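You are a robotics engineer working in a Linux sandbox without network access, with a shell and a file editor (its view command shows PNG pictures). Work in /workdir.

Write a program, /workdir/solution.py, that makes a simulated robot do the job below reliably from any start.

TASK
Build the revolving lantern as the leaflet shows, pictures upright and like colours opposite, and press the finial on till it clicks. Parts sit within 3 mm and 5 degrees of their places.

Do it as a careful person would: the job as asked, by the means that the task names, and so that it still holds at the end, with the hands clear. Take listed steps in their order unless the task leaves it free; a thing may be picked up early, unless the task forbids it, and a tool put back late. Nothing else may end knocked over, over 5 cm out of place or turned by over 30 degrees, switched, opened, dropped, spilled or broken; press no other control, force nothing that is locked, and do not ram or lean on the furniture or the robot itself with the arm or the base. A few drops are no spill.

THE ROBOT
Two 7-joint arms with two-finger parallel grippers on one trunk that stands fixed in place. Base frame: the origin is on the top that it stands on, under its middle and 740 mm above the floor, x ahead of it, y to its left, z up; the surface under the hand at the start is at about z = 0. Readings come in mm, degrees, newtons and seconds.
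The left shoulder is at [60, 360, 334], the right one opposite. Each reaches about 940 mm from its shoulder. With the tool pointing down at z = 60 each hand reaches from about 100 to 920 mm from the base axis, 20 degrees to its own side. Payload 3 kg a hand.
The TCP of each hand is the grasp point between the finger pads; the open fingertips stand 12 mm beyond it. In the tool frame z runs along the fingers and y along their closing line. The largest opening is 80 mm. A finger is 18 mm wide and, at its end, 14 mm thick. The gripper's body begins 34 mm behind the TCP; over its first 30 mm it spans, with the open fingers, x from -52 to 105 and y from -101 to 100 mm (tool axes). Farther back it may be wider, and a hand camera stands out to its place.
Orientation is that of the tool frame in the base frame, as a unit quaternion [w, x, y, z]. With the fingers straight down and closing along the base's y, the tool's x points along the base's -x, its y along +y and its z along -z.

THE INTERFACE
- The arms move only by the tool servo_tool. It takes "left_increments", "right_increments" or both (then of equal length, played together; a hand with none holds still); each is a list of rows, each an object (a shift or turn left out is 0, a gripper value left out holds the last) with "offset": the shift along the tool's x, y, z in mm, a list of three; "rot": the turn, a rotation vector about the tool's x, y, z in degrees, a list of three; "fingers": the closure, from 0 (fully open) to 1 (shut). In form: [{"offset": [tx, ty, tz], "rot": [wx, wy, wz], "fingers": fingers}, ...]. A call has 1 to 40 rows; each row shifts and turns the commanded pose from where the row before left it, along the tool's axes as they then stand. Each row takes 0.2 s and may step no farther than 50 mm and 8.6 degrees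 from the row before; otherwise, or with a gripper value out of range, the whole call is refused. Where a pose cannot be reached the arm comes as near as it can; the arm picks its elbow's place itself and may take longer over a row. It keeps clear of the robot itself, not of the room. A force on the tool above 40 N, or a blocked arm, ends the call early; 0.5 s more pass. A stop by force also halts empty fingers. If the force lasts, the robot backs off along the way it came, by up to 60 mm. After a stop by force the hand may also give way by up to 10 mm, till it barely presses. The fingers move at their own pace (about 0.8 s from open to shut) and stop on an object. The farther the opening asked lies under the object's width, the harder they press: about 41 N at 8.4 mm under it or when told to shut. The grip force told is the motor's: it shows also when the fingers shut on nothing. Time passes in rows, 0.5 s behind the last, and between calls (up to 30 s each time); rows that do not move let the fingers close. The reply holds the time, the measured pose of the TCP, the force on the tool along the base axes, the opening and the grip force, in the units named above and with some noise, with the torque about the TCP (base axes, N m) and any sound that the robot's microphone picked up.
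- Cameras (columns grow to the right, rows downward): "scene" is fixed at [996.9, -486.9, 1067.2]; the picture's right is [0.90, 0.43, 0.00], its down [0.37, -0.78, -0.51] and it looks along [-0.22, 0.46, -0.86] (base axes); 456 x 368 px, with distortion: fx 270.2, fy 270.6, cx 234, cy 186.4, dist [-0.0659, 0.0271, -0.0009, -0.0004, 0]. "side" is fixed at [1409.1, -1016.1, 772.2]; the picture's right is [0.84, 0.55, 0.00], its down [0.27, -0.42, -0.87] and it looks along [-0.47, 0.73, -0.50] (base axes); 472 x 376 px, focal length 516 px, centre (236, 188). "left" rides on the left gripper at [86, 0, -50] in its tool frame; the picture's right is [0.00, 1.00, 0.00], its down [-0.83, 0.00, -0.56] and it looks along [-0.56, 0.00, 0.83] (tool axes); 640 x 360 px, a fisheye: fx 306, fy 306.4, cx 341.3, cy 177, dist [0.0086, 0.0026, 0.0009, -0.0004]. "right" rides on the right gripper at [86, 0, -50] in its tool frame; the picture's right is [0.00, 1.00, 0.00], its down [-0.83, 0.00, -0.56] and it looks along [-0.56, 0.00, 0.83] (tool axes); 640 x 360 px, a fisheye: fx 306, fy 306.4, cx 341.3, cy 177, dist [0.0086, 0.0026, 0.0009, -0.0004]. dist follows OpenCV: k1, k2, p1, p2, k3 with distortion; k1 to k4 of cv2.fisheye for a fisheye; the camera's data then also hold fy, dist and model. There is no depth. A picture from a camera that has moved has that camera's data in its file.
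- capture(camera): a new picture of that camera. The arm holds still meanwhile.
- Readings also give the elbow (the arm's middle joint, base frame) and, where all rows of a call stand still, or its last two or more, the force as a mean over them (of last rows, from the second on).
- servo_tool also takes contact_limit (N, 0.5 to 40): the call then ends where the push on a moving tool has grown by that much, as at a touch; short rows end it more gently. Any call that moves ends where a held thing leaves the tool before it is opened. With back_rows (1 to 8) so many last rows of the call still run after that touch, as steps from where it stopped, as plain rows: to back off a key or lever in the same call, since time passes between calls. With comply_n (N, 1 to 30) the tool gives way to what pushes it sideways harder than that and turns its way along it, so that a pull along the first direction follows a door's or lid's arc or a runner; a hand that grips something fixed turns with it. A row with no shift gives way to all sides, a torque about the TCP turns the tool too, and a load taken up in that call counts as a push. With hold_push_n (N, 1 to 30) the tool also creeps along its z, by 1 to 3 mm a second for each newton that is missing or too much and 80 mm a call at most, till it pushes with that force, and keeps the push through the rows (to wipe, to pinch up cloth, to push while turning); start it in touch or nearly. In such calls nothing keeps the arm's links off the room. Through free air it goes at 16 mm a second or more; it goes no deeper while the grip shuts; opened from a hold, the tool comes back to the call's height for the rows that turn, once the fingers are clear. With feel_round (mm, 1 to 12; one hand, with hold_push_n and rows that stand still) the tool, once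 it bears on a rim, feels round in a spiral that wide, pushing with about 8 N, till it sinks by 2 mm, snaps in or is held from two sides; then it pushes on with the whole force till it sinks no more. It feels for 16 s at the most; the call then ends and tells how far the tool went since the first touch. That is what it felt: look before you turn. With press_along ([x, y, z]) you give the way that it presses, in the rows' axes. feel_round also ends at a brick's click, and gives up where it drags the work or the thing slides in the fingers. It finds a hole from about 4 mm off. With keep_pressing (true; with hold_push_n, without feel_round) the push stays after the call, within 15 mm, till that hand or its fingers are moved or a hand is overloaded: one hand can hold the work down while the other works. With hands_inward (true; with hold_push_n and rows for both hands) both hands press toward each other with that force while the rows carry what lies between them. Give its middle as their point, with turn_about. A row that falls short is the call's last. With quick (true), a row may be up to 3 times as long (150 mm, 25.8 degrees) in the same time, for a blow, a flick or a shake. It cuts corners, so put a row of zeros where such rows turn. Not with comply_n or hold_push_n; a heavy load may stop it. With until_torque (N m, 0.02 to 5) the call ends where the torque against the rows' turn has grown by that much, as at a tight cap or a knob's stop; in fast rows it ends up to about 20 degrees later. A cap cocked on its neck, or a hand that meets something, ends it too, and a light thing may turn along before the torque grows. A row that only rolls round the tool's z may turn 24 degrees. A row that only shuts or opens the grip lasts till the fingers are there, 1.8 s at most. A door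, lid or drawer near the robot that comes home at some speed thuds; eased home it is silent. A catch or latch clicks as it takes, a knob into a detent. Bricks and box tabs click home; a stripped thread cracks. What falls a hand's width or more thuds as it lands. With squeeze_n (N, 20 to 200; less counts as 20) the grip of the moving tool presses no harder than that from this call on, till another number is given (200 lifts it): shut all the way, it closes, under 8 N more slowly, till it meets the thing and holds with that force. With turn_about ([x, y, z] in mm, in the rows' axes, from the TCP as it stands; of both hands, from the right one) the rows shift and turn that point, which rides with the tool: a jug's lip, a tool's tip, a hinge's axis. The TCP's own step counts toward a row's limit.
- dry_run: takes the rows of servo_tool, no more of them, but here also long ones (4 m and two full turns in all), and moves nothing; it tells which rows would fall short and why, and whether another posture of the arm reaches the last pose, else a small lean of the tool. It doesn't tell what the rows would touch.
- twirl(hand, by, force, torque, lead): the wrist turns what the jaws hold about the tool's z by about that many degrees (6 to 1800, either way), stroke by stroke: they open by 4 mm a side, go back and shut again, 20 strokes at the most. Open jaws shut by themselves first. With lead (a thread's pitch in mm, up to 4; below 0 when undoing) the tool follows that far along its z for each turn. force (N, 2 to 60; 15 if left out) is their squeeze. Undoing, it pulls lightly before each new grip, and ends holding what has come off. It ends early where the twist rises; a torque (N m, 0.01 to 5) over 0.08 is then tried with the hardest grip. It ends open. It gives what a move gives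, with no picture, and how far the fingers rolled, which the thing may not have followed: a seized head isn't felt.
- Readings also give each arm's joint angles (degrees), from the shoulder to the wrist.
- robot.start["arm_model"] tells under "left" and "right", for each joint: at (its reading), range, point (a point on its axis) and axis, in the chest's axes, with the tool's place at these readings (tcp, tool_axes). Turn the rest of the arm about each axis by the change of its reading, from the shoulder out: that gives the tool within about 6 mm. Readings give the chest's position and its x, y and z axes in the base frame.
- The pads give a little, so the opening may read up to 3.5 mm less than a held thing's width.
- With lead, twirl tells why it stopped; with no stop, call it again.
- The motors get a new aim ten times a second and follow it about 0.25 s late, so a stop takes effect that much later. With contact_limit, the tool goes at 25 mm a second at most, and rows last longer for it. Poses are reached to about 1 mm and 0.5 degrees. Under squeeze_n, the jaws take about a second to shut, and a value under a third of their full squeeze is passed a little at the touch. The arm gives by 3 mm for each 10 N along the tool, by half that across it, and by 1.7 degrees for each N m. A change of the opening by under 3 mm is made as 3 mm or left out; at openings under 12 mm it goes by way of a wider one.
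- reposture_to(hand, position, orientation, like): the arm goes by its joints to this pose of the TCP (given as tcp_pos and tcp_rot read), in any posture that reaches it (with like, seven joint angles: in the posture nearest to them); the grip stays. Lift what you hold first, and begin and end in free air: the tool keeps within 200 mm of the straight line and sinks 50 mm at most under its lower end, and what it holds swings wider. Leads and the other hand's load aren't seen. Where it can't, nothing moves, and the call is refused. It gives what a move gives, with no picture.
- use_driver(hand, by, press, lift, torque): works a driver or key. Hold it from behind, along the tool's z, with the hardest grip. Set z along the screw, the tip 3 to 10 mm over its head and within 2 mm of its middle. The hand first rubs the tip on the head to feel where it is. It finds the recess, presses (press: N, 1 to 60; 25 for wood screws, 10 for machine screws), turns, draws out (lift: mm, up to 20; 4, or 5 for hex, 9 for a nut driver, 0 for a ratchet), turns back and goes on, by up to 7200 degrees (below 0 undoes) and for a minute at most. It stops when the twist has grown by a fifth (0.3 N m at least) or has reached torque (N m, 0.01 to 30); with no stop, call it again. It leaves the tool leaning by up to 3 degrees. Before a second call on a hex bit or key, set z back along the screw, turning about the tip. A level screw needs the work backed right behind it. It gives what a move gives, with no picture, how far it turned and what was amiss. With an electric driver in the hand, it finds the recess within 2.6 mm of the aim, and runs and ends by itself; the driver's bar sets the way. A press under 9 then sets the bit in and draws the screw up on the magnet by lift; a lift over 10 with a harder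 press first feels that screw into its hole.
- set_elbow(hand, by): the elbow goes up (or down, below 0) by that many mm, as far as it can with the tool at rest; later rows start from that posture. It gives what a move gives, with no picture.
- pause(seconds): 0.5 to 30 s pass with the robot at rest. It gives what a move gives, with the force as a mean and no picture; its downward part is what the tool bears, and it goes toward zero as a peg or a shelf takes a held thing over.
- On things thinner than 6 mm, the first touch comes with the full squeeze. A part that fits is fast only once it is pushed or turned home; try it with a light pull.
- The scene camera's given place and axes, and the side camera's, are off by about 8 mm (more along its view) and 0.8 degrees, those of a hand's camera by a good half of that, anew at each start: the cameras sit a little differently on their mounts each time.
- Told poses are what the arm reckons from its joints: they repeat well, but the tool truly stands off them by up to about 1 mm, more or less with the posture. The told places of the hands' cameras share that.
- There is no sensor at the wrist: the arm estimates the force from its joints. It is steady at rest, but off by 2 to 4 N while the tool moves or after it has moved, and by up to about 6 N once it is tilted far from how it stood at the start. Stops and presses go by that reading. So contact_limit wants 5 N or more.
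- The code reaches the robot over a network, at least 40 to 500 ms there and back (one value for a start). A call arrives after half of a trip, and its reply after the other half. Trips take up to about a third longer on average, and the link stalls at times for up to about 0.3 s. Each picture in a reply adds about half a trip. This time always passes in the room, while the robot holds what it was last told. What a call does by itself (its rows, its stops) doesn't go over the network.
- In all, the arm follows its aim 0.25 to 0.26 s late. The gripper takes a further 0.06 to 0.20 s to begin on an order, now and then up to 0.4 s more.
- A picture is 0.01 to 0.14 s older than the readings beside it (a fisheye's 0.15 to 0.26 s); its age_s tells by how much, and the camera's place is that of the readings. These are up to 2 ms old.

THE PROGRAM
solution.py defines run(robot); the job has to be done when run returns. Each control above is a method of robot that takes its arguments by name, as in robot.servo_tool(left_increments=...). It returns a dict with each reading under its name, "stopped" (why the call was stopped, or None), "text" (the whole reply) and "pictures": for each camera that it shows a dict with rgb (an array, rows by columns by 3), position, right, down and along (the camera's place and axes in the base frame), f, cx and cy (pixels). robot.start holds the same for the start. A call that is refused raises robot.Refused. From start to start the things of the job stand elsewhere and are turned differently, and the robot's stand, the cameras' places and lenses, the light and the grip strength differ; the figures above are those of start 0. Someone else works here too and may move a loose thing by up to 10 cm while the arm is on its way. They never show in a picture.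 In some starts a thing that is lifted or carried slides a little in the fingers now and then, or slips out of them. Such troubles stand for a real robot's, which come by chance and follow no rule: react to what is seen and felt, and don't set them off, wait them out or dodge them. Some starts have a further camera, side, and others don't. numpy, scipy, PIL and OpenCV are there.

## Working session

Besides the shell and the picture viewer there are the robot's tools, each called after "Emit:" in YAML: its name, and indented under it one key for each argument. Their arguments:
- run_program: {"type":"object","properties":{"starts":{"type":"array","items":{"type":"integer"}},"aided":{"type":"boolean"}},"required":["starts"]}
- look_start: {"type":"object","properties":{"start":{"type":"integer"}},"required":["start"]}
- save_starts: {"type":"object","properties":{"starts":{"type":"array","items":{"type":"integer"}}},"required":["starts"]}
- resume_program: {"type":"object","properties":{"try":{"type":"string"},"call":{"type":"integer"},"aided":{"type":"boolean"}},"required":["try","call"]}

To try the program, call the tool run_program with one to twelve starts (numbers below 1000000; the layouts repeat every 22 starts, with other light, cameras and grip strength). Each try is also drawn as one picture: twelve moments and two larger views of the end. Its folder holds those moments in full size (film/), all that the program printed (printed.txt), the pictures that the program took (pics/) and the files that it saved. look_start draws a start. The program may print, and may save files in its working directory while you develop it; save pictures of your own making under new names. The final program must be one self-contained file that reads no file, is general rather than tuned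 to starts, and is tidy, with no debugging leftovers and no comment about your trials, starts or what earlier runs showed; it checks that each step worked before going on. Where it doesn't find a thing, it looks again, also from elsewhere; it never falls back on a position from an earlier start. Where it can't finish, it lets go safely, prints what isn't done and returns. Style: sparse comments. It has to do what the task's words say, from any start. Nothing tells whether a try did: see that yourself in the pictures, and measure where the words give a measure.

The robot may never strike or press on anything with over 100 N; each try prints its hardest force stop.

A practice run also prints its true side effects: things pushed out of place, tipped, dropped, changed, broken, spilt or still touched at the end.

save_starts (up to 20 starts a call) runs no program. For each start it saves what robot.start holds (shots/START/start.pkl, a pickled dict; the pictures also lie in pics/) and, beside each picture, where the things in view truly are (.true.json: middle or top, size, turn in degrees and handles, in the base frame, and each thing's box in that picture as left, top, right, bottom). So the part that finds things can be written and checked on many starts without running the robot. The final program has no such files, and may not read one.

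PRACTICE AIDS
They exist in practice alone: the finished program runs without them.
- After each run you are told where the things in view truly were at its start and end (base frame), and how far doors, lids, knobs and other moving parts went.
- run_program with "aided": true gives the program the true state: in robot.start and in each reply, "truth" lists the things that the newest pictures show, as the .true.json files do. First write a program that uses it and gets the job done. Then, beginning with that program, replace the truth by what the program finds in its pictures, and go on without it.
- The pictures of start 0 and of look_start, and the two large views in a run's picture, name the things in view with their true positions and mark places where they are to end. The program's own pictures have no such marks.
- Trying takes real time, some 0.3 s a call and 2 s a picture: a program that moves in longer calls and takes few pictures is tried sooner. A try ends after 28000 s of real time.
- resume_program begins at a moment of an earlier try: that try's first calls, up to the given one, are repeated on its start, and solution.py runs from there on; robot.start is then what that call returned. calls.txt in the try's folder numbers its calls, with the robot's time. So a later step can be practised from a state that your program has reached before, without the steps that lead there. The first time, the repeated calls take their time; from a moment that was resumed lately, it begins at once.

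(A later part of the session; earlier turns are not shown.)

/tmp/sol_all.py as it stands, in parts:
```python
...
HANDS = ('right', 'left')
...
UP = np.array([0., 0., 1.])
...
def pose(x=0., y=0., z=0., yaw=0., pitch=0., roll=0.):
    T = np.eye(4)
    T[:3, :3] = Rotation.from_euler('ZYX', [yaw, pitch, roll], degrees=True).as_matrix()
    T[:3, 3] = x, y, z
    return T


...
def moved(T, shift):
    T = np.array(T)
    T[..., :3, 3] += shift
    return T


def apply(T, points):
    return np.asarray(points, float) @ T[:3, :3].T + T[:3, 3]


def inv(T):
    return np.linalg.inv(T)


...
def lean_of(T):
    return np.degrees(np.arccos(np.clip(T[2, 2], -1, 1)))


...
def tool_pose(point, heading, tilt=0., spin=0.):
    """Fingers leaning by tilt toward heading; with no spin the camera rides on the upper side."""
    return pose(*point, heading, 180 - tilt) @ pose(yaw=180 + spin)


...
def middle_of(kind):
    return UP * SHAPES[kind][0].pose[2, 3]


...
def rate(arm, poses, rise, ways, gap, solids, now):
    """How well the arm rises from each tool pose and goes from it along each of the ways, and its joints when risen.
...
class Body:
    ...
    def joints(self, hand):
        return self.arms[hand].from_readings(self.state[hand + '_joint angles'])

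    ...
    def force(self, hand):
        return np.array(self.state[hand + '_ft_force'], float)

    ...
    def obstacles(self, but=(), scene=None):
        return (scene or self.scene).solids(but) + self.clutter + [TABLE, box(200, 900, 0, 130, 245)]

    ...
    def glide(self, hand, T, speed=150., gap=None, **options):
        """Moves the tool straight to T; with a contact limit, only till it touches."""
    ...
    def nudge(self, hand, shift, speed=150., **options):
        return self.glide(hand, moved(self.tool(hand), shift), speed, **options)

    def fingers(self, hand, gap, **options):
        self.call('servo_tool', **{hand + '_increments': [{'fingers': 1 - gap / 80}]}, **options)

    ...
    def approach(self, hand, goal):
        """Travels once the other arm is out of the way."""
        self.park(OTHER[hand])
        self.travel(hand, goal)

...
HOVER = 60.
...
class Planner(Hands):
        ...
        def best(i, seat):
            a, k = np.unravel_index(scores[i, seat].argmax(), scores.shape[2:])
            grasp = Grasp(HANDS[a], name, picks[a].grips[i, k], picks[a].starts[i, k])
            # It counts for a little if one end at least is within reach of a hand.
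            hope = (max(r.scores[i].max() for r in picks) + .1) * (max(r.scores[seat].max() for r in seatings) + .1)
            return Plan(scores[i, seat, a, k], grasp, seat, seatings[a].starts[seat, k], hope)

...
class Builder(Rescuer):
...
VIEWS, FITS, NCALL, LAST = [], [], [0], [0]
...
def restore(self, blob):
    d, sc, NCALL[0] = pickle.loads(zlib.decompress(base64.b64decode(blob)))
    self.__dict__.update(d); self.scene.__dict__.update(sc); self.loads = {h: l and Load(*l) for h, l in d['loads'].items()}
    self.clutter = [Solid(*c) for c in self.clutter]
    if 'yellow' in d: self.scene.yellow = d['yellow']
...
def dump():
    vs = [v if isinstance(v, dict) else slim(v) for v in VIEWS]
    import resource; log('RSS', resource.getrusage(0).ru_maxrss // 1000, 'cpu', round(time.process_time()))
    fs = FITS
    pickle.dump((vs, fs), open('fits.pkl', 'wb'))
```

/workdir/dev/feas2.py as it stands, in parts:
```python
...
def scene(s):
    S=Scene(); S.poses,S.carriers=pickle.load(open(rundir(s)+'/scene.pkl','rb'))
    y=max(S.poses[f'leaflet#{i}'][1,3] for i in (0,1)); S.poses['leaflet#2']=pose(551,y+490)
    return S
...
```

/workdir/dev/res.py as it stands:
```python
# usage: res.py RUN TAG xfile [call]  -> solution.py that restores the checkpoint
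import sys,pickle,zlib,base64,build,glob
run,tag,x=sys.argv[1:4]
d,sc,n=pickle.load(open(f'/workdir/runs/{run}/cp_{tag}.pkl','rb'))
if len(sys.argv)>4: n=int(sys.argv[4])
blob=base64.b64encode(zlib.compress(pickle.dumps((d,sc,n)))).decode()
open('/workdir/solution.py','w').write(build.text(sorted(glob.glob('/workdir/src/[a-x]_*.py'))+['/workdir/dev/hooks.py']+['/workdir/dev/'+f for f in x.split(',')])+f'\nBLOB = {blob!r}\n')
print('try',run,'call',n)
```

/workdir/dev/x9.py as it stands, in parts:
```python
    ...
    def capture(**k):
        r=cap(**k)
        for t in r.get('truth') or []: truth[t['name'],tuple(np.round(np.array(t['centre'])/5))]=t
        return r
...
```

View /workdir/view/v.png

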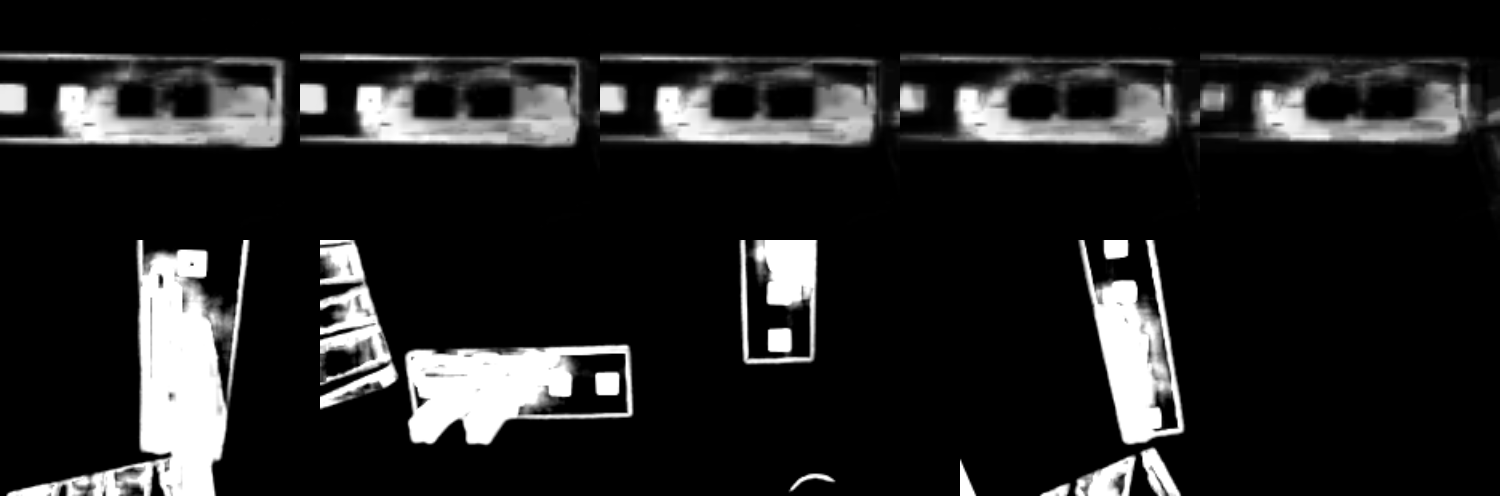

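```bash
cd /workdir/dev; cat x3.py; cat > x17.py <<'E'
def truth(b, hand, word='lantern panel'):
    r = b.robot.capture(camera=hand); NCALL[0] += 1
    return [(t['centre'], t.get('yaw'), t.get('tilt'), t['foot_top_z']) for t in r.get('truth') or [] if (word in t['name'] and t['centre'][0] < 700)]
def run(robot):
    b = Builder(robot); restore(b, BLOB); name = 'panel#1'
    try:
        T = b.scene.poses[name]; print(apply(T, middle_of('panel')), T[:3, :3].round(2))
        c = apply(T, middle_of('panel')); best = (0,)
        for hand in HANDS:
            for k, (d, L) in enumerate([(T[:3, 0], 96), (-T[:3, 0], 96), (T[:3, 2], 109), (-T[:3, 2], 109)]):
                H = pose(*(c - d * L / 2)[:2], 0, np.degrees(np.arctan2(d[1], d[0])))
                for spin in (0, 180):
                    t0 = H @ tool_pose((0, 0, 4), 0, 12) @ pose(z=-12); t0 = moved(t0, 5 * H[:3, 0] + 1.04 * UP) @ pose(yaw=spin)
                    t1 = H @ pose(pitch=-23) @ inv(H) @ t0
                    s, q = rate(b.arms[hand], np.array([moved(t0, UP), moved(t1, 2 * UP)]), HOVER, [], 0, b.obstacles([name]), b.joints(hand))
                    print(hand, k, spin, s.round(2))
                    if s.min() > best[0]: best = (s.min(), hand, H, t0, q[0])
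        _, hand, H, tool, q = best
        b.fingers(hand, 0); b.approach(hand, q); print(hand, truth(b, hand))
        def say(tag): print(tag, (inv(H) @ b.tool(hand))[:3, 3], round(180 - lean_of(b.tool(hand))), b.force(hand) @ H[:3, :3], truth(b, hand))
        b.glide(hand, moved(tool, 6 * UP), 40); say('over'); b.glide(hand, moved(tool, -4 * UP), 8, contact_limit=5); say('touch')
        b.nudge(hand, -5 * UP, 10); say('press')
        for i in range(2): b.nudge(hand, -2 * H[:3, 0], 5); say('back')
        for i in range(3): b.glide(hand, H @ pose(pitch=-8) @ inv(H) @ b.tool(hand), 10); say('roll')
        b.nudge(hand, 15 * H[:3, 1], 15); say('side')
        b.nudge(hand, 15 * H[:3, 0], 15); say('ahead')
        b.nudge(hand, -15 * H[:3, 0], 15); say('behind')
        b.nudge(hand, 40 * UP, 20); say('up')
    except Exception: print(traceback.format_exc()[-600:])
    finally: dump()
E
python res.py 065_start2 laid x3.py,x17.py
```

```text
_begin, _run = Builder.begin, run
def begin(self):
    if 'BLOB' in globals(): restore(self, BLOB)
    else:
        _begin(self); checkpoint(self, 'survey')
        log('SCENE', {n: (T[:3, 3].round(1).tolist(), round(yaw_of(T), 1)) for n, T in self.scene.poses.items()}, self.scene.yellow)
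Builder.begin = begin
def run(robot):
    try: _run(robot)
    except Exception:
        log(traceback.format_exc()); print('EXC', traceback.format_exc()[-300:])
    dump()
try 065_start2 call 108
```

Emit:
resume_program:
  try: "065_start2"
  call: 108
  aided: true

```text
start 2: the program ran to its end; ended at 224 s after 0 calls; force stops 0; side effects: none; picture: runs/075_start2/film.png
truly, at the start (base frame, mm): lantern base middle [687.0, -79.0, 11.0], turned 96.0 degrees; lantern light middle [847.0, -47.0, 9.0], turned -130.0 degrees; spindle middle [728.0, 48.0, 47.0], turned 98.0 degrees; paper drum middle [868.0, 45.0, 36.0], turned -163.0 degrees; grooved post middle [723.0, 87.0, 73.0], turned 98.0 degrees; grooved post middle [717.0, 127.0, 73.0], turned 98.0 degrees; grooved post middle [712.0, 167.0, 73.0], turned 98.0 degrees; grooved post middle [707.0, 206.0, 73.0], turned 98.0 degrees; yellow lantern panel middle [859.0, 366.0, 63.0], turned 120.0 degrees; pink lantern panel middle [830.0, 349.0, 63.0], turned 120.0 degrees; yellow lantern panel middle [797.0, 330.0, 63.0], turned 120.0 degrees; pink lantern panel middle [765.0, 311.0, 63.0], turned 120.0 degrees; top frame middle [815.0, -462.0, 14.0], turned 92.0 degrees; lantern roof middle [794.0, -278.0, 31.0], turned 14.0 degrees; finial middle [812.0, -167.0, 9.0], turned 159.0 degrees; beater middle [405.0, -294.0, 63.0], turned -90.0 degrees
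truly, at the end (base frame, mm): lantern base middle [687.0, -79.0, 11.0], turned 96.0 degrees; lantern light middle [847.0, -47.0, 9.0], turned -130.0 degrees; spindle middle [728.0, 48.0, 47.0], turned 98.0 degrees; paper drum middle [868.0, 45.0, 36.0], turned -163.0 degrees; grooved post middle [723.0, 87.0, 73.0], turned 98.0 degrees; grooved post middle [717.0, 127.0, 73.0], turned 98.0 degrees; grooved post middle [712.0, 167.0, 73.0], turned 98.0 degrees; grooved post middle [707.0, 206.0, 73.0], turned 98.0 degrees; yellow lantern panel middle [859.0, 366.0, 63.0], turned 120.0 degrees; pink lantern panel middle [518.0, -143.0, 2.0], turned -30.0 degrees; yellow lantern panel middle [795.0, 329.0, 63.0], turned 120.0 degrees; pink lantern panel middle [764.0, 311.0, 63.0], turned 120.0 degrees; top frame middle [815.0, -462.0, 14.0], turned 92.0 degrees; lantern roof middle [794.0, -278.0, 31.0], turned 14.0 degrees; finial middle [812.0, -167.0, 9.0], turned 159.0 degrees; xylophone leaflet middle [559.0, 280.0, 133.0], turned -90.0 degrees
[ 518.1  -143.16    1.6 ] [[ 0.86 -0.03 -0.5 ]
 [-0.5   0.01 -0.86]
 [ 0.03  1.   -0.  ]]
right 0 0 [0. 0.]
right 0 180 [0. 0.]
right 1 0 [0. 0.]
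right 1 180 [0. 0.]
right 2 0 [0.79 0.  ]
right 2 180 [0.66 0.  ]
right 3 0 [0. 0.]
right 3 180 [0. 0.]
left 0 0 [0. 0.]
left 0 180 [0. 0.]
left 1 0 [0. 0.]
left 1 180 [0. 0.]
left 2 0 [0.75 0.  ]
left 2 180 [0.82 0.  ]
left 3 0 [0. 0.]
left 3 180 [0. 0.]
Traceback (most recent call last):
  File "solution.py", line 2351, in run
    _, hand, H, tool, q = best
    ^^^^^^^^^^^^^^^^^^^
ValueError: not enough values to unpack (expected 5, got 1)
```

```bash
cd /workdir; ls; wc -l src/*; ls runs | tail -5
```

```text
dev
pics
runs
shots
solution.py
src
start0
view
    92 src/a_geom.py
   167 src/b_arm.py
    83 src/c_parts.py
   119 src/d_view.py
   177 src/e_find.py
   148 src/f_fit.py
    82 src/f_mounts.py
   160 src/g_scene.py
   109 src/h_plan.py
   171 src/i_body.py
   372 src/j_build.py
   192 src/k_planner.py
   148 src/l_rescue.py
   235 src/m_builder.py
    13 src/n_run.py
  2268 total
074_start4
074_start5
074_start6
074_start8
075_start2
```

```bash
cd /workdir; cat src/j_build.py src/k_planner.py
```

```text
# ---------------------------------------------------------------- how each part is handled

def grips(tips, tilts, along=(0,), aside=(0,)):
    """Grips from above that bring the fingertips down to the given height."""
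    return np.array([tool_pose((x, y, tips + 12 * np.cos(np.radians(t)) + 9 * abs(np.sin(np.radians(t)))), 0, t)
                     for t, x, y in grid(tilts, along, aside)])


def turns(count):
    return np.array([pose(yaw=a) for a in np.arange(count) * 360 / count])


def lying_grip(yaw, tilt):
    """A grip on the lying finial from any side."""
    middle = pose(6.6 * abs(np.sin(np.radians(yaw))), yaw=yaw)
    back = (1.5 + 9 * abs(np.sin(np.radians(tilt))) - 9.5) / np.cos(np.radians(tilt)) + 12
    return inv(FINIAL_REST) @ middle @ tool_pose((0, 0, 9.5), 0, tilt) @ pose(z=-back)


# turns: how often a grip repeats around the part; width: between the pads; opening: on the way to it;
# entry: length of the way into its seat; support: what it is built on; seats: its places there.
Handling = namedtuple('Handling', 'grips turns width opening entry support seats')
ROUND = 24
HANDLING = {
    'light': Handling(grips(6.5, range(-50, 51, 10)), ROUND, 40, 56, 4, 'base', [pose(z=18)]),
    'spindle': Handling(grips(58, range(-30, 31, 5)), ROUND, 6, 26, 12, 'light', [pose(z=6)]),
    'drum': Handling(grips(57, range(-40, 41, 10)), ROUND, 14, 34, 54, 'light', [pose(z=33)]),
    'post': Handling(grips(98, range(-50, 51, 5)), 4, 16, 30, 11, 'base', [pose(x, y, 7) for x, y in CORNERS]),
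    'panel': Handling(grips(88, range(-30, 31, 5), (-25, 0, 25)), 2, 4, 15, 121, 'base', turns(4) @ pose(0, 53, 18)),
    'frame': Handling(grips(1.5, range(-30, 31, 10), aside=(-53.15, 53.15)), 4, 33.5, 52, 11, 'base', [pose(z=128)]),
    'roof': Handling(grips(37, range(-50, 51, 10)), 4, 26, 46, 8, 'frame', [pose(z=4)]),
    'finial': Handling(np.array([tool_pose((0, 0, 13), 0, s * t) @ pose(z=-6) for t in range(65, 86, 5)
                                 for s in (-1, 1)]), ROUND, 21, 42, 8, 'roof', [pose(z=53)]),
}
LYING_SIDES = np.vstack([grid(grid((0, 180), range(-30, 31, 15)).sum(1), range(-40, 41, 10)),
                         grid((90, 270), range(-30, 31, 10))])
LYING_GRIPS = np.array([lying_grip(*side) for side in LYING_SIDES])
HOVER = 60.
MEETING = np.array([500., 0., 480.])
# Where to try next if a part stands on the rim of its seat.
PECKS = np.vstack([[(0, 0), (0, 0)], circle(1.3, 4)[[0, 2, 1, 3]], circle(2.3, 8)[[1, 5, 3, 7, 0, 4, 2, 6]]])

# Tool poses whose camera looks at the origin from all sides, and the boxes by which a hand hides things.
LOOKOUTS = np.array([pose(yaw=side) @ tool_pose(apply(pose(pitch=rise), (-far, 0, 0)), pan, 90 - rise, 180) @ inv(CAMERA)
                     for side, rise, far, pan in grid(range(0, 360, 15), (20, 30, 40, 50), (270, 340, 420), (-30, 0, 30))])
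PALM = [box(30, 101, -115, -34), box(35, 22, -95, -42, 75)]

# slant: how the open jaws stand against the part as it will lie between them.
Grasp = namedtuple('Grasp', 'hand name grip start slant opening', defaults=(np.eye(4), None))


def level(T):
    return pose(*T[:3, 3], yaw_of(T))


def swung(tool, point):
    """The tool turned about the wrist till it is at a point close by."""
    shift = point - tool[:3, 3]
    return moved(tool, shift) @ twist(np.r_[0, 0, 0, np.degrees(np.cross(UP, shift @ tool[:3, :3])) / TOOL_LENGTH])


def facing(seat, T, count):
    """The seat turned about its axis as near to T as the part's symmetry allows."""
    yaw = yaw_of(inv(seat) @ T)
    return seat @ pose(yaw=yaw if count == ROUND else np.round(yaw * count / 360) * 360 / count)


def refit(views, shape, T, others, pivot, tight, wide, rises=(0,)):
    """A pose near T or, if that fits clearly better, one farther off, higher or lower; and its share."""
    near = fit(views, shape, T, tight, others, pivot, (5, 3, 2))
    reaches = (14, 7, 4, 2) if len(rises) == 1 else (7, 4, 2)
    far = max((fit(views, shape, moved(T, rise * UP), wide, others, pivot, reaches) for rise in rises), key=lambda f: f[1])
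    return far if far[1] > near[1] + .11 * (tight != wide) else near


# ---------------------------------------------------------------- picking and placing

class Hands(Body):
    def call(self, control, **arguments):
        stopped = super().call(control, **arguments)
        for hand, load in self.loads.items():
            if load and self.gap(hand) < .55 * HANDLING[kind_of(load.name)].width:
                self.scene.poses[load.name], self.loads[hand] = self.held(hand), None
                raise Missing(load.name, 'slipped out of the fingers')
        return stopped

    def locate(self, hand, name):
        """Measures a part from close by, with the stand that it is in; tells whether it is about as it was."""
        scene, view = self.scene, self.look(hand)
        whole, before = scene.carriers.get(name, name), scene.poses[name]
        T, share = scene.pinpoint(whole, [view], scene.poses[whole])
        if share < (.65 if name == 'finial' else .35):
            raise Missing(whole)
        scene.move(whole, T)
        change = inv(before) @ scene.poses[name]
        if np.linalg.norm(change[:3, 3]) > 9 or lean_of(change) > 12:
            return False
        if whole != name:
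            start = T @ SEATS[whole][name] if whole in SEATS else scene.poses[name]
            T, share = scene.pinpoint(name, [view], start)
            if share < .35 and kind_of(name) == 'panel':
                raise Missing(name)
            # Wood hardly shows against the wood of its stand.
            scene.move(name, T if share > .3 else start)
        return True

    def grasp(self, grasp):
        hand, name, grip, start, _, opening = grasp
        h = HANDLING[kind_of(name)]
        self.fingers(hand, opening or h.opening)
        self.approach(hand, start)
        if not self.locate(hand, name):
            raise Failed(f'the {kind_of(name)} has been shifted')
        T = self.scene.poses[name]
        goal, leaning = T @ grip, self.scene.carriers.get(name) == 'panel stand'
        if leaning:
            slot = self.scene.poses['panel stand'] @ SEATS['panel stand'][name]
            T = slot @ pose((inv(slot) @ T)[0, 3])
            goal = swung(T @ grip, goal[:3, 3])
        self.glide(hand, moved(goal, 28 * upward(goal)), 60)
        self.glide(hand, goal, 25, contact_limit=8)
        if np.linalg.norm((self.tool(hand) - goal)[:3, 3]) > 2.5:
            if leaning:
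                # A finger that has landed on a neighbour tips it aside.
                self.fingers(hand, h.opening + 14)
            raise Missing(name, 'could not be reached')
        if leaning:
            self.glide(hand, T @ grip, 20)
            self.scene.poses[name] = T
        self.fingers(hand, 0)
        if not .55 * h.width < self.gap(hand) < h.width + (12 if name == 'finial' or name in self.scene.fallen else 3):
            raise Missing(name, 'was missed')

    def pick(self, grasp):
        hand, name = grasp.hand, grasp.name
        self.grasp(grasp)
        T, carrier = self.scene.poses.pop(name), self.scene.carriers.pop(name, None)
        in_hand, way = grasp.slant @ inv(self.tool(hand)) @ T, upward(self.tool(hand))
        in_hand[1, 3] = (grasp.slant @ inv(grasp.grip))[1, 3]
        origin = level(inv(self.scene.poses[carrier]) @ T) if carrier else T
        self.loads[hand], self.clicked = Load(name, in_hand, grasp.start, carrier, origin), False
        self.nudge(hand, 25 * way, 30)
        deep = name in self.scene.fallen or np.linalg.norm((T - self.scene.poses['base'])[:2, 3]) < 80
        self.nudge(hand, 35 * way + max(HANDLING[kind_of(name)].entry - 35, 0) * deep * UP, 80)

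    def release(self, hand, T, carrier=None):
        """Lets go of the part, which then is at T, and rises."""
        name, self.loads[hand] = self.loads[hand].name, None
        self.scene.note(name, T, carrier, slanted=name in self.scene.fallen and not carrier)
        self.fingers(hand, HANDLING[kind_of(name)].opening)
        self.nudge(hand, 45 * UP, 60)

    def ease_off(self, hand):
        """The spindle may spring out of the light as the jaws open, so the palm holds it down and leaves it slowly."""
        self.nudge(hand, -2.5 * UP, 50, gap=14)
        self.call('pause', seconds=1)
        self.nudge(hand, 7 * UP, 2)

    def set_down(self, hand, T):
        """Lowers the part from over T till it rests on the table."""
        goal = T @ inv(self.loads[hand].in_hand)
        self.glide(hand, moved(goal, 12 * UP), 50)
        self.glide(hand, moved(goal, -5 * UP), 12, contact_limit=5)
        self.release(hand, T)

    def post_witness(self, hand, seat):
        """Brings the other hand's camera to where it shows the held part and its seat from the side, if it can."""
        other, tool, kind = OTHER[hand], self.tool(hand), kind_of(self.loads[hand].name)
        now = self.joints(hand)[None]
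        seated = self.arms[hand].follow(now, moved(tool, (seat - self.held(hand))[:3, 3])[None], 6)
        busy = self.bulk(hand, np.vstack([now, seated[~np.isnan(seated[:, 0])]]), 25)
        middle = tool[:3, 3] * [1, 1, .5]
        tools = moved(LOOKOUTS, middle)
        tools = tools[(tools[:, 0, 3] > 450) & ((tools[:, 1, 3] - middle[1]) * self.arms[other].side < 0)]
        scores, starts = rate(self.arms[other], tools, 0, [], self.gap(other), self.obstacles() + busy, self.joints(other))
        screens = self.scene.solids() + placed(tool, PALM + finger_boxes(self.gap(hand)))
        targets = [cover(solids_of(kind, self.held(hand)))[:, :3], apply(pose(*seat[:2, 3], 20), np.c_[circle(70), [0] * 12])]
        for k in np.flatnonzero(scores):
            eye = (tools[k] @ CAMERA)[:3, 3]
            shown = [np.mean(cast(screens, eye, unit(p - eye)).min(0) > np.linalg.norm(p - eye, axis=1)) for p in targets]
            scores[k] *= np.prod(shown) * (.2 + abs(unit(middle - eye) @ tool[:3, 1])) * 300 / np.linalg.norm(middle - eye)
        for k in np.argsort(-scores)[:min(3, (scores > .05).sum())]:
            log('NOTE witness', round(scores[k], 2), (tools[k] @ CAMERA)[:3, 3] - middle)  #DEV
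            try:
                self.travel(other, starts[k])
                return [other]
            except NoWay:
                continue
        return []

    def watch(self, hands, support, but=(), first=False):
        """Pictures from the hands that agree on where the lantern or a stand is; this is measured anew."""
        scene, views = self.scene, [self.look(hand, past_load=False, settle=hand == hands[0]) for hand in hands]
        whole = scene.carriers.get(support, support)
        firm = [whole] + [n for n in scene.riders(whole) if kind_of(n) in ('post', 'frame') and n not in but]
        firm = ['roof'] if support == 'roof' else firm
        scene.move(whole, moved(scene.poses[whole], -first * scene.poses[whole][2, 3] * UP))
        start, wide = scene.poses[firm[0]], [6, 6, 1.5, .2, .2, 6]
        shape = [s for n in firm for s in placed(inv(start) @ scene.poses[n], LOOKS[kind_of(n)])]
        others, load = scene.solids(firm), self.loads[hands[0]]
        others += solids_of(load.name, self.held(hands[0])) if load else []
        for view in views[1:]:
            view.fingers, view.slack = view.fingers + views[0].fingers + placed(views[0].tool, PALM), .6
        found, share = refit(views, shape, start, others, start, wide if first else [.5, .5, .4, .1, .1, .3], wide)
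        if first and share < .3:
            raise Missing(whole)
        scene.move(whole, level(found) @ inv(start) @ scene.poses[whole])
        for view in views[1:]:
            view.slack = 0.
            seen, share = fit([view], shape, found, [1.5, 1.5, 1.5, .15, .15, .15], others, reaches=(5, 3, 2))
            if share > .3:
                view.pose = found @ inv(seen) @ view.pose
        return views

    def measure_load(self, hand, views):
        """The held part may have slid in the fingers."""
        load = self.loads[hand]
        T, _ = refit(views, LOOKS[kind_of(load.name)], self.held(hand), self.scene.solids(), self.tool(hand),
                     [.7, .4, .7, .15, .7, .15], [2.5, .4, 2.5, .15, 4, .15], range(-24, 13, 4))
        if np.abs(T - self.held(hand))[:3, 3].max() > 3: log('NOTE slid', (T - self.held(hand))[:3, 3].round(1))  #DEV
        self.loads[hand] = load._replace(in_hand=inv(self.tool(hand)) @ T)
        return solids_of(load.name, T)

    def sight(self, hands, support, first=False):
        """Measures what the held part goes on and, in the same pictures, the part itself."""
        scene, views = self.scene, self.watch(hands, support, first=first)
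        load = self.measure_load(hands[0], views)
        if first and support in ('light', 'frame'):
            scene.poses[support] = fit(views, SHAPES[support], scene.poses[support], [.7, .7, .3, 0, 0, .5],
                                       scene.solids([support]) + load, reaches=(4, 2))[0]

    def insert(self, hand, support, seat):
        """Brings the held part from over its seat down into it, lets go and checks it."""
        name, whole = self.loads[hand].name, self.scene.carriers.get(support, support)
        h, hands = HANDLING[kind_of(name)], [hand] + self.post_witness(hand, self.scene.poses[support] @ seat)

        def goal(rise, aside=(0, 0)):
            T = facing(level(self.scene.poses[support]) @ seat, self.held(hand), h.turns)
            return moved(T @ inv(self.loads[hand].in_hand), [*aside, rise])

        def short():
            return (self.tool(hand) - goal(0))[2, 3]

        def entered():
            return short() < .85 * h.entry - 1

        self.sight(hands, support, first=True)
        self.glide(hand, goal(h.entry + 9), 40)
        self.sight(hands, support)
        pushes = 0
        for attempt, aside in enumerate(PECKS):
            aside = aside * (not entered())
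            self.glide(hand, goal(min(short(), h.entry) + 3, aside), 15)
            # It is to bear lightly on its seat: a light part may bounce out if it is dropped the last bit.
            if self.glide(hand, goal(-2, aside), 15, contact_limit=7):
                self.nudge(hand, -1.5 * UP, 10)
            self.sight(hands, support)
            log('   SHORT', name, short(), (self.tool(hand) - goal(0))[:2, 3])  #DEV
            if entered() and name == 'finial':
                self.press(hand)
                pushes += 2
            elif entered() and 1.8 < short() < 12 and name != 'spindle':
                self.nudge(hand, -(short() + 8) * UP, 10, contact_limit=12)
                self.sight(hands, support)
                pushes += 1
                log('   PUSHED', name, short(), (self.tool(hand) - goal(0))[:2, 3])  #DEV
            strained = attempt < 2 and np.linalg.norm((self.tool(hand) - goal(0))[:2, 3]) > 2
            if self.clicked if name == 'finial' else short() < 2.4 and not strained:
                T = goal(0) @ self.loads[hand].in_hand
                if support == 'light' and name == 'spindle' and inv(self.loads[hand].in_hand)[2, 3] < 51:
< truncated lines 273-303 >
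...:3, 3], lean_of(off))  #DEV
        if share < .25:
            self.scene.note(name, seat)
            raise Missing(name, 'does not show in its place')
        if kind != 'finial' and (max(np.hypot(*off[:2, 3]), off[2, 3]) > 3 or lean_of(off) > 5):
            T, _ = fit(views, LOOKS[kind], T, [4, 4, 4, 10, 10, 6], others, footing(kind, T), (8, 8, 4, 2))
            self.scene.note(name, T, slanted=True)
            raise Failed(f'the {kind} does not sit right')

    def seek(self, name, hand):
        """Finds a thing anew: looks from where the hand is, then from the best points of the survey."""
        kind, scene, last = kind_of(name), self.scene, self.scene.poses[name][:3, 3]
        others = scene.solids([name] + scene.riders(name))
        scene.fallen.discard(name)

        def remoteness(lookout):
            eye = apply(inv(self.arms[lookout[0]].frames(lookout[1])[0, 7] @ CAMERA), last)
            return np.linalg.norm(eye)**3 / eye[2]**2

        def around(span, solids):
            return Maps(views, solids, (max(last[0] - span, 460), min(max(last[0], 600) + span, 960)),
                        (last[1] - span, last[1] + span))

        views = [self.look(hand)]
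        for hand, q in sorted([(h, self.posture(h, *v)) for h in HANDS for v in SURVEY], key=remoteness)[:6]:
            self.approach(hand, q)
            views.append(self.look(hand))
            if len(views) > 2 and (self.find_seated(name, views)
                                   or kind in PROBES and scene.find(kind, views, around(50 * len(views), others))):
                return
        find = scene.find_panel if kind == 'panel' else scene.find_fallen
        if kind in TINTS and find(name, views, around(220, others + self.clutter)):
            return
        T, share = scene.pinpoint(name, views, scene.poses[name])
        if share < .45 or kind in TINTS:
            raise Lost(f'the {kind} is nowhere to be seen')
        scene.move(name, T)

    def find_seated(self, name, views):
        """Tells whether a part shows in one of the places where it may belong."""
        kind, scene, best = kind_of(name), self.scene, (.72 if name == 'spindle' else .45, None, None, None)
        for support, seat in self.vacancies(name):
            seat = level(scene.poses[support]) @ seat
            T, share = scene.pinpoint(name, views, seat)
            best = max(best, (share, T, seat, support), key=lambda b: b[0])
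        _, T, seat, support = best
        if support in SEATS:
            scene.note(name, T, support)
        elif support == 'roof' and not self.clicked:
            scene.note(name, T)
        elif support:
            scene.note(name, facing(seat, T, HANDLING[kind].turns), 'base')
            self.check(name, views)
        return bool(support)

    def vacancies(self, name):
        """The free places for a part in the lantern and in the stands, as (support, seat on it)."""
        scene, h = self.scene, HANDLING.get(kind_of(name))
        places = [(stand, seats[name]) for stand, seats in SEATS.items() if name in seats]
        if h and scene.carriers.get(h.support, h.support) == 'base':
            places += [(h.support, seat) for seat in h.seats]

        def spoils(other, support, seat):
            apart = np.linalg.norm((scene.poses[support] @ seat - scene.poses[other])[:3, 3])
            if kind_of(name) == 'panel' and support == 'base' == scene.carriers.get(other):
                return apart < 20 or (apart > 90) != ((name in scene.yellow) == (other in scene.yellow))
            return apart < 20 and other not in scene.fallen

        others = [other for other in scene.poses if kind_of(other) == kind_of(name) and other != name]
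        return [place for place in places if not any(spoils(other, *place) for other in others)]


# ---------------------------------------------------------------- choosing what to do

Reach = namedtuple('Reach', 'scores grips starts')
Plan = namedtuple('Plan', 'score grasp seat start hope')
GOOD = .1
STAND_PLAY = 41.


def merit(plans):
    return np.prod([plan.score + .01 * plan.hope for plan in plans])


def outlook(kind):
    """Upright grips on the middle are best; a camera that leans over the fingers sees less of what they hold."""
    lean, aside = HANDLING[kind].grips[:, 0, 2:].T
    sight = np.exp(-(lean / np.where(lean > 0, .6, 1.1))**2 - (aside / 50)**2)
    return .3 + .7 * sight / sight.max()


def slides(balls, shift, others, room):
    """Whether balls can be moved by shift while they keep that much room, or as much as they have now."""
    path = balls + np.linspace(0, 1, int(np.linalg.norm(shift) / 8) + 2)[:, None, None] * np.r_[shift, 0]
    gaps = clearances(others, path, 20).min(1)
    return gaps.min() > min(room, gaps[0] - .5)


class Planner(Hands):
    def __init__(self, robot):
        super().__init__(robot)
        self.homes, self.unlucky = {}, []

    def parts(self, kind):
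        return sorted(name for name in self.scene.poses if kind_of(name) == kind)

    def waiting(self, kind):
        return [name for name in self.parts(kind) if self.scene.carriers.get(name) != 'base']

    def toppled(self, name):
        """Whether a part needs other grips than its usual ones; those of the finial are for when it lies."""
        if name == 'finial':
            return lean_of(self.scene.poses[name]) < 60
        return name in self.scene.fallen and kind_of(name) in ('spindle', 'post', 'panel')

    def finished(self, shift=0.):
        """The scene as it will be when only the finial is left, with the base shifted by so much."""
        scene = self.scene.copy()
        scene.move('base', moved(scene.poses['base'], shift))
        for kind, h in list(HANDLING.items())[:-1]:
            scene.poses.update(zip(self.parts(kind), level(scene.poses[h.support]) @ np.array(h.seats)))
        return scene

    def luck(self, hand, starts):
        """Postures like those in which a step has just failed count for less."""
        return np.prod([1 - .7 * np.exp(-dot(starts - q, starts - q) / .3) for side, q in self.unlucky if side == hand], 0)

    def reach(self, hand, kind, poses, rise, solids, grips=None, ways=(), opening=None):
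        """For a part at each pose and each grip: the score, the grip turned as is best, and the joints to start in."""
        h = HANDLING[kind]
        turned = turns(h.turns) @ h.grips[:, None] if grips is None else grips.reshape(len(grips), -1, 4, 4)
        tools = np.asarray(poses)[:, None, None] @ turned
        shape = tools.shape[:3]
        ways = [np.broadcast_to(np.reshape(way, (-1, 1, 1, 3)), shape + (3,)).reshape(-1, 3) for way in ways]
        scores, starts = rate(self.arms[hand], tools.reshape(-1, 4, 4), rise, ways, opening or h.opening, solids,
                              self.joints(hand))
        scores *= self.luck(hand, starts)
        at = (*np.indices(shape[:2]), scores.reshape(shape).argmax(2))
        return Reach(scores.reshape(shape)[at], turned[at[1:]], starts.reshape(shape + (7,))[at])

    def seatings(self, kind, scene):
        h = HANDLING[kind]
        seats = level(scene.poses[h.support]) @ np.array(h.seats)
        return [self.reach(hand, kind, seats, h.entry + 30, self.obstacles(scene=scene)) for hand in HANDS]

    def plans(self, name, poses, scene, seatings, but=()):
        """The best plan for a part from each of the poses to each of its seats."""
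        kind = kind_of(name)
        picks = [self.reach(hand, kind, poses, HOVER, self.obstacles([name, *but], scene)) for hand in HANDS]
        scores = np.stack([pick.scores[:, None] * place.scores for pick, place in zip(picks, seatings)], 2)
        scores *= outlook(kind)

        def best(i, seat):
            a, k = np.unravel_index(scores[i, seat].argmax(), scores.shape[2:])
            grasp = Grasp(HANDS[a], name, picks[a].grips[i, k], picks[a].starts[i, k])
            # It counts for a little if one end at least is within reach of a hand.
            hope = (max(r.scores[i].max() for r in picks) + .1) * (max(r.scores[seat].max() for r in seatings) + .1)
            return Plan(scores[i, seat, a, k], grasp, seat, seatings[a].starts[seat, k], hope)

        return [[best(i, seat) for seat in range(scores.shape[1])] for i in range(len(poses))]

    def prospects(self, name, poses, scene):
        plans = self.plans(name, poses, scene, self.seatings(kind_of(name), scene))
        return np.array([row[0].score for row in plans])

    def assign(self, kind, scene, seatings, but=()):
        """Shares the free seats out among the waiting parts of a kind, with like colours opposite."""
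        h, names = HANDLING[kind], [name for name in self.waiting(kind) if not self.toppled(name)]
        seats = (scene.poses[h.support] @ np.array(h.seats))[:, :3, 3]
        taken = {name: np.linalg.norm(seats - scene.poses[name][:3, 3], axis=1).argmin()
                 for name in self.parts(kind) if name not in self.waiting(kind)}
        table = [self.plans(name, [scene.poses[name]], scene, seatings, but)[0] for name in names]
        orders = itertools.permutations(set(range(len(seats))) - set(taken.values()))
        if kind == 'panel':
            orders = [order for order in orders if len({(seat + (name in self.scene.yellow)) % 2 for name, seat in
                                                        [*taken.items(), *zip(names, order)]}) == 1]
        return max(([row[seat] for row, seat in zip(table, order)] for order in orders), key=merit)

    def most_urgent(self, kind, plans):
        """The hardest of the good plans goes first, unless it gets easier once other parts are out of its way."""
        if max(plan.score for plan in plans) < GOOD:
            return max(plans, key=lambda plan: plan.score)
        alone = self.assign(kind, self.scene, self.seatings(kind, self.scene), self.waiting(kind))
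        return min([(a.score**3 / plan.score**2, plan) for a, plan in zip(alone, plans) if plan.score >= GOOD],
                   key=lambda option: option[0])[1]

    def shifts(self, whole, kind):
        """What it would do for the parts of a kind to slide a stand or the base this way or that."""
        scene, movers = self.scene, [whole] + self.scene.riders(whole)
        T, seatings = scene.poses[whole], self.seatings(kind, scene)
        empty = [stand for stand in SEATS if not scene.riders(stand)]
        balls = cover([s for name in movers for s in solids_of(name, scene.poses[name])])
        # A panel would slide along its slot.
        steps = grid([0], range(-80, 81, 8), [0]) if whole == 'panel stand' else grid(*[range(-72, 73, 18)] * 2, [0])
        for shift in steps @ T[:3, :3].T:
            if (np.linalg.norm((T - self.homes[whole])[:2, 3] + shift[:2]) < STAND_PLAY
                    and slides(balls, shift, scene.solids(movers + empty) + self.clutter, 4)):
                trial = scene.copy()
                trial.move(whole, moved(T, shift))
                plans = self.assign(kind, trial, self.seatings(kind, trial) if whole == 'base' else seatings)
                bump = 1 if slides(balls, shift, scene.solids(movers), 4) else .2
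                yield merit(plans) * bump * np.exp(-np.linalg.norm(shift) / 100), whole, shift

    def handle(self, names, shift):
        """The best grasp on one of the parts by which to drag what they stand in, with its score."""
        scene, kind, best = self.scene, kind_of(names[0]), (0, None)
        h, whole = HANDLING[kind], scene.carriers[names[0]]
        movers = [whole] + scene.riders(whole)
        middle = np.mean([scene.poses[name][:3, 3] for name in movers], 0)
        for hand, name, counter in itertools.product(HANDS, names, (1, 0) if kind == 'post' else (0,)):
            at = [scene.poses[name]]
            # A post is best turned as far as its hole allows, against the way that the whole would swing.
            swing = np.clip(np.cross(at[0][:3, 3] - middle, unit(shift))[2], -12, 12) * (kind == 'post')
            every = (pose(yaw=-swing * counter) @ turns(h.turns)[:, None] @ h.grips).reshape(-1, 4, 4)
            free = self.reach(hand, kind, at, HOVER, self.obstacles([name]), every)
            pull = self.reach(hand, kind, at, HOVER, self.obstacles(movers), every, [shift, shift + HOVER * UP])
            scores = np.minimum(free.scores, pull.scores)[0] * np.tile(outlook(kind), h.turns)
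            scores /= 1 + (swing * (1 - counter) / 8)**2
            k = scores.argmax()
            if scores[k] > best[0]:
                best = scores[k], Grasp(hand, name, every[k], pull.starts[0, k])
        return best

    def holds_on_finial(self, poses, scene):
        """For each hand, the ways to take the lying finial from any side; held by its ends it may squirt out."""
        across = .15 + .85 * np.cos(np.radians(LYING_SIDES[:, 0]))**2
        found = [self.reach(hand, 'finial', poses, HOVER, self.obstacles(['finial'], scene), LYING_GRIPS)
                 for hand in HANDS]
        return [(reach, reach.scores * across) for reach in found]

    def finial_in_reach(self, poses, scene):
        return np.max([scores.max(1) for _, scores in self.holds_on_finial(poses, scene)], 0)

    def strokes(self, name, worth):
        """Pushes that take a part to a better place: what each is worth, where the post starts, and its way."""
        T, others, found = self.scene.poses[name], self.scene.solids([name]) + self.clutter, []
        balls = cover(solids_of(name, T))
        middle = apply(T, middle_of(kind_of(name)))
        for heading in range(0, 360, 15):
            along, across = pose(yaw=heading)[:3, :2].T
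            ahead = balls[np.abs((middle - balls[:, :3]) @ across) < balls[:, 3] + 10]
            back = ((middle - ahead[:, :3]) @ along + ahead[:, 3]).max() + 13
            start = pose(*(middle - back * along)[:2], 2.5, heading)
            # It may stand on a leaflet's foot.
            start[2, 3] += 4.5 * (clearances(others, cover(solids_of('post', start))).min() < 4)
            post = cover(solids_of('post', start))
            for length in (20, 35, 55, 80, 110, 150):
                shift, way = length * along, (length + 5) * along
                if not (middle[0] + shift[0] < max(middle[0], 880) and clearances(others, post).min() > 2.5
                        and slides(balls, shift, others, 8) and slides(post, way, others, 4)):
                    break
                found.append((moved(T, shift), np.exp(-length / 100), start, way))
        if not found:
            raise Failed(f'the {name} is hemmed in')
        ends, shortness, starts, ways = (np.array(x) for x in zip(*found))
        values = worth(ends)
        return values * (values > GOOD) * shortness, starts, ways

    def sweeps(self, hand, strokes):
        values, starts, ways = strokes
        reach = self.reach(hand, 'post', starts, HOVER, self.obstacles(), ways=[ways, ways + HOVER * UP])
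        return reach._replace(scores=reach.scores * values[:, None])
```

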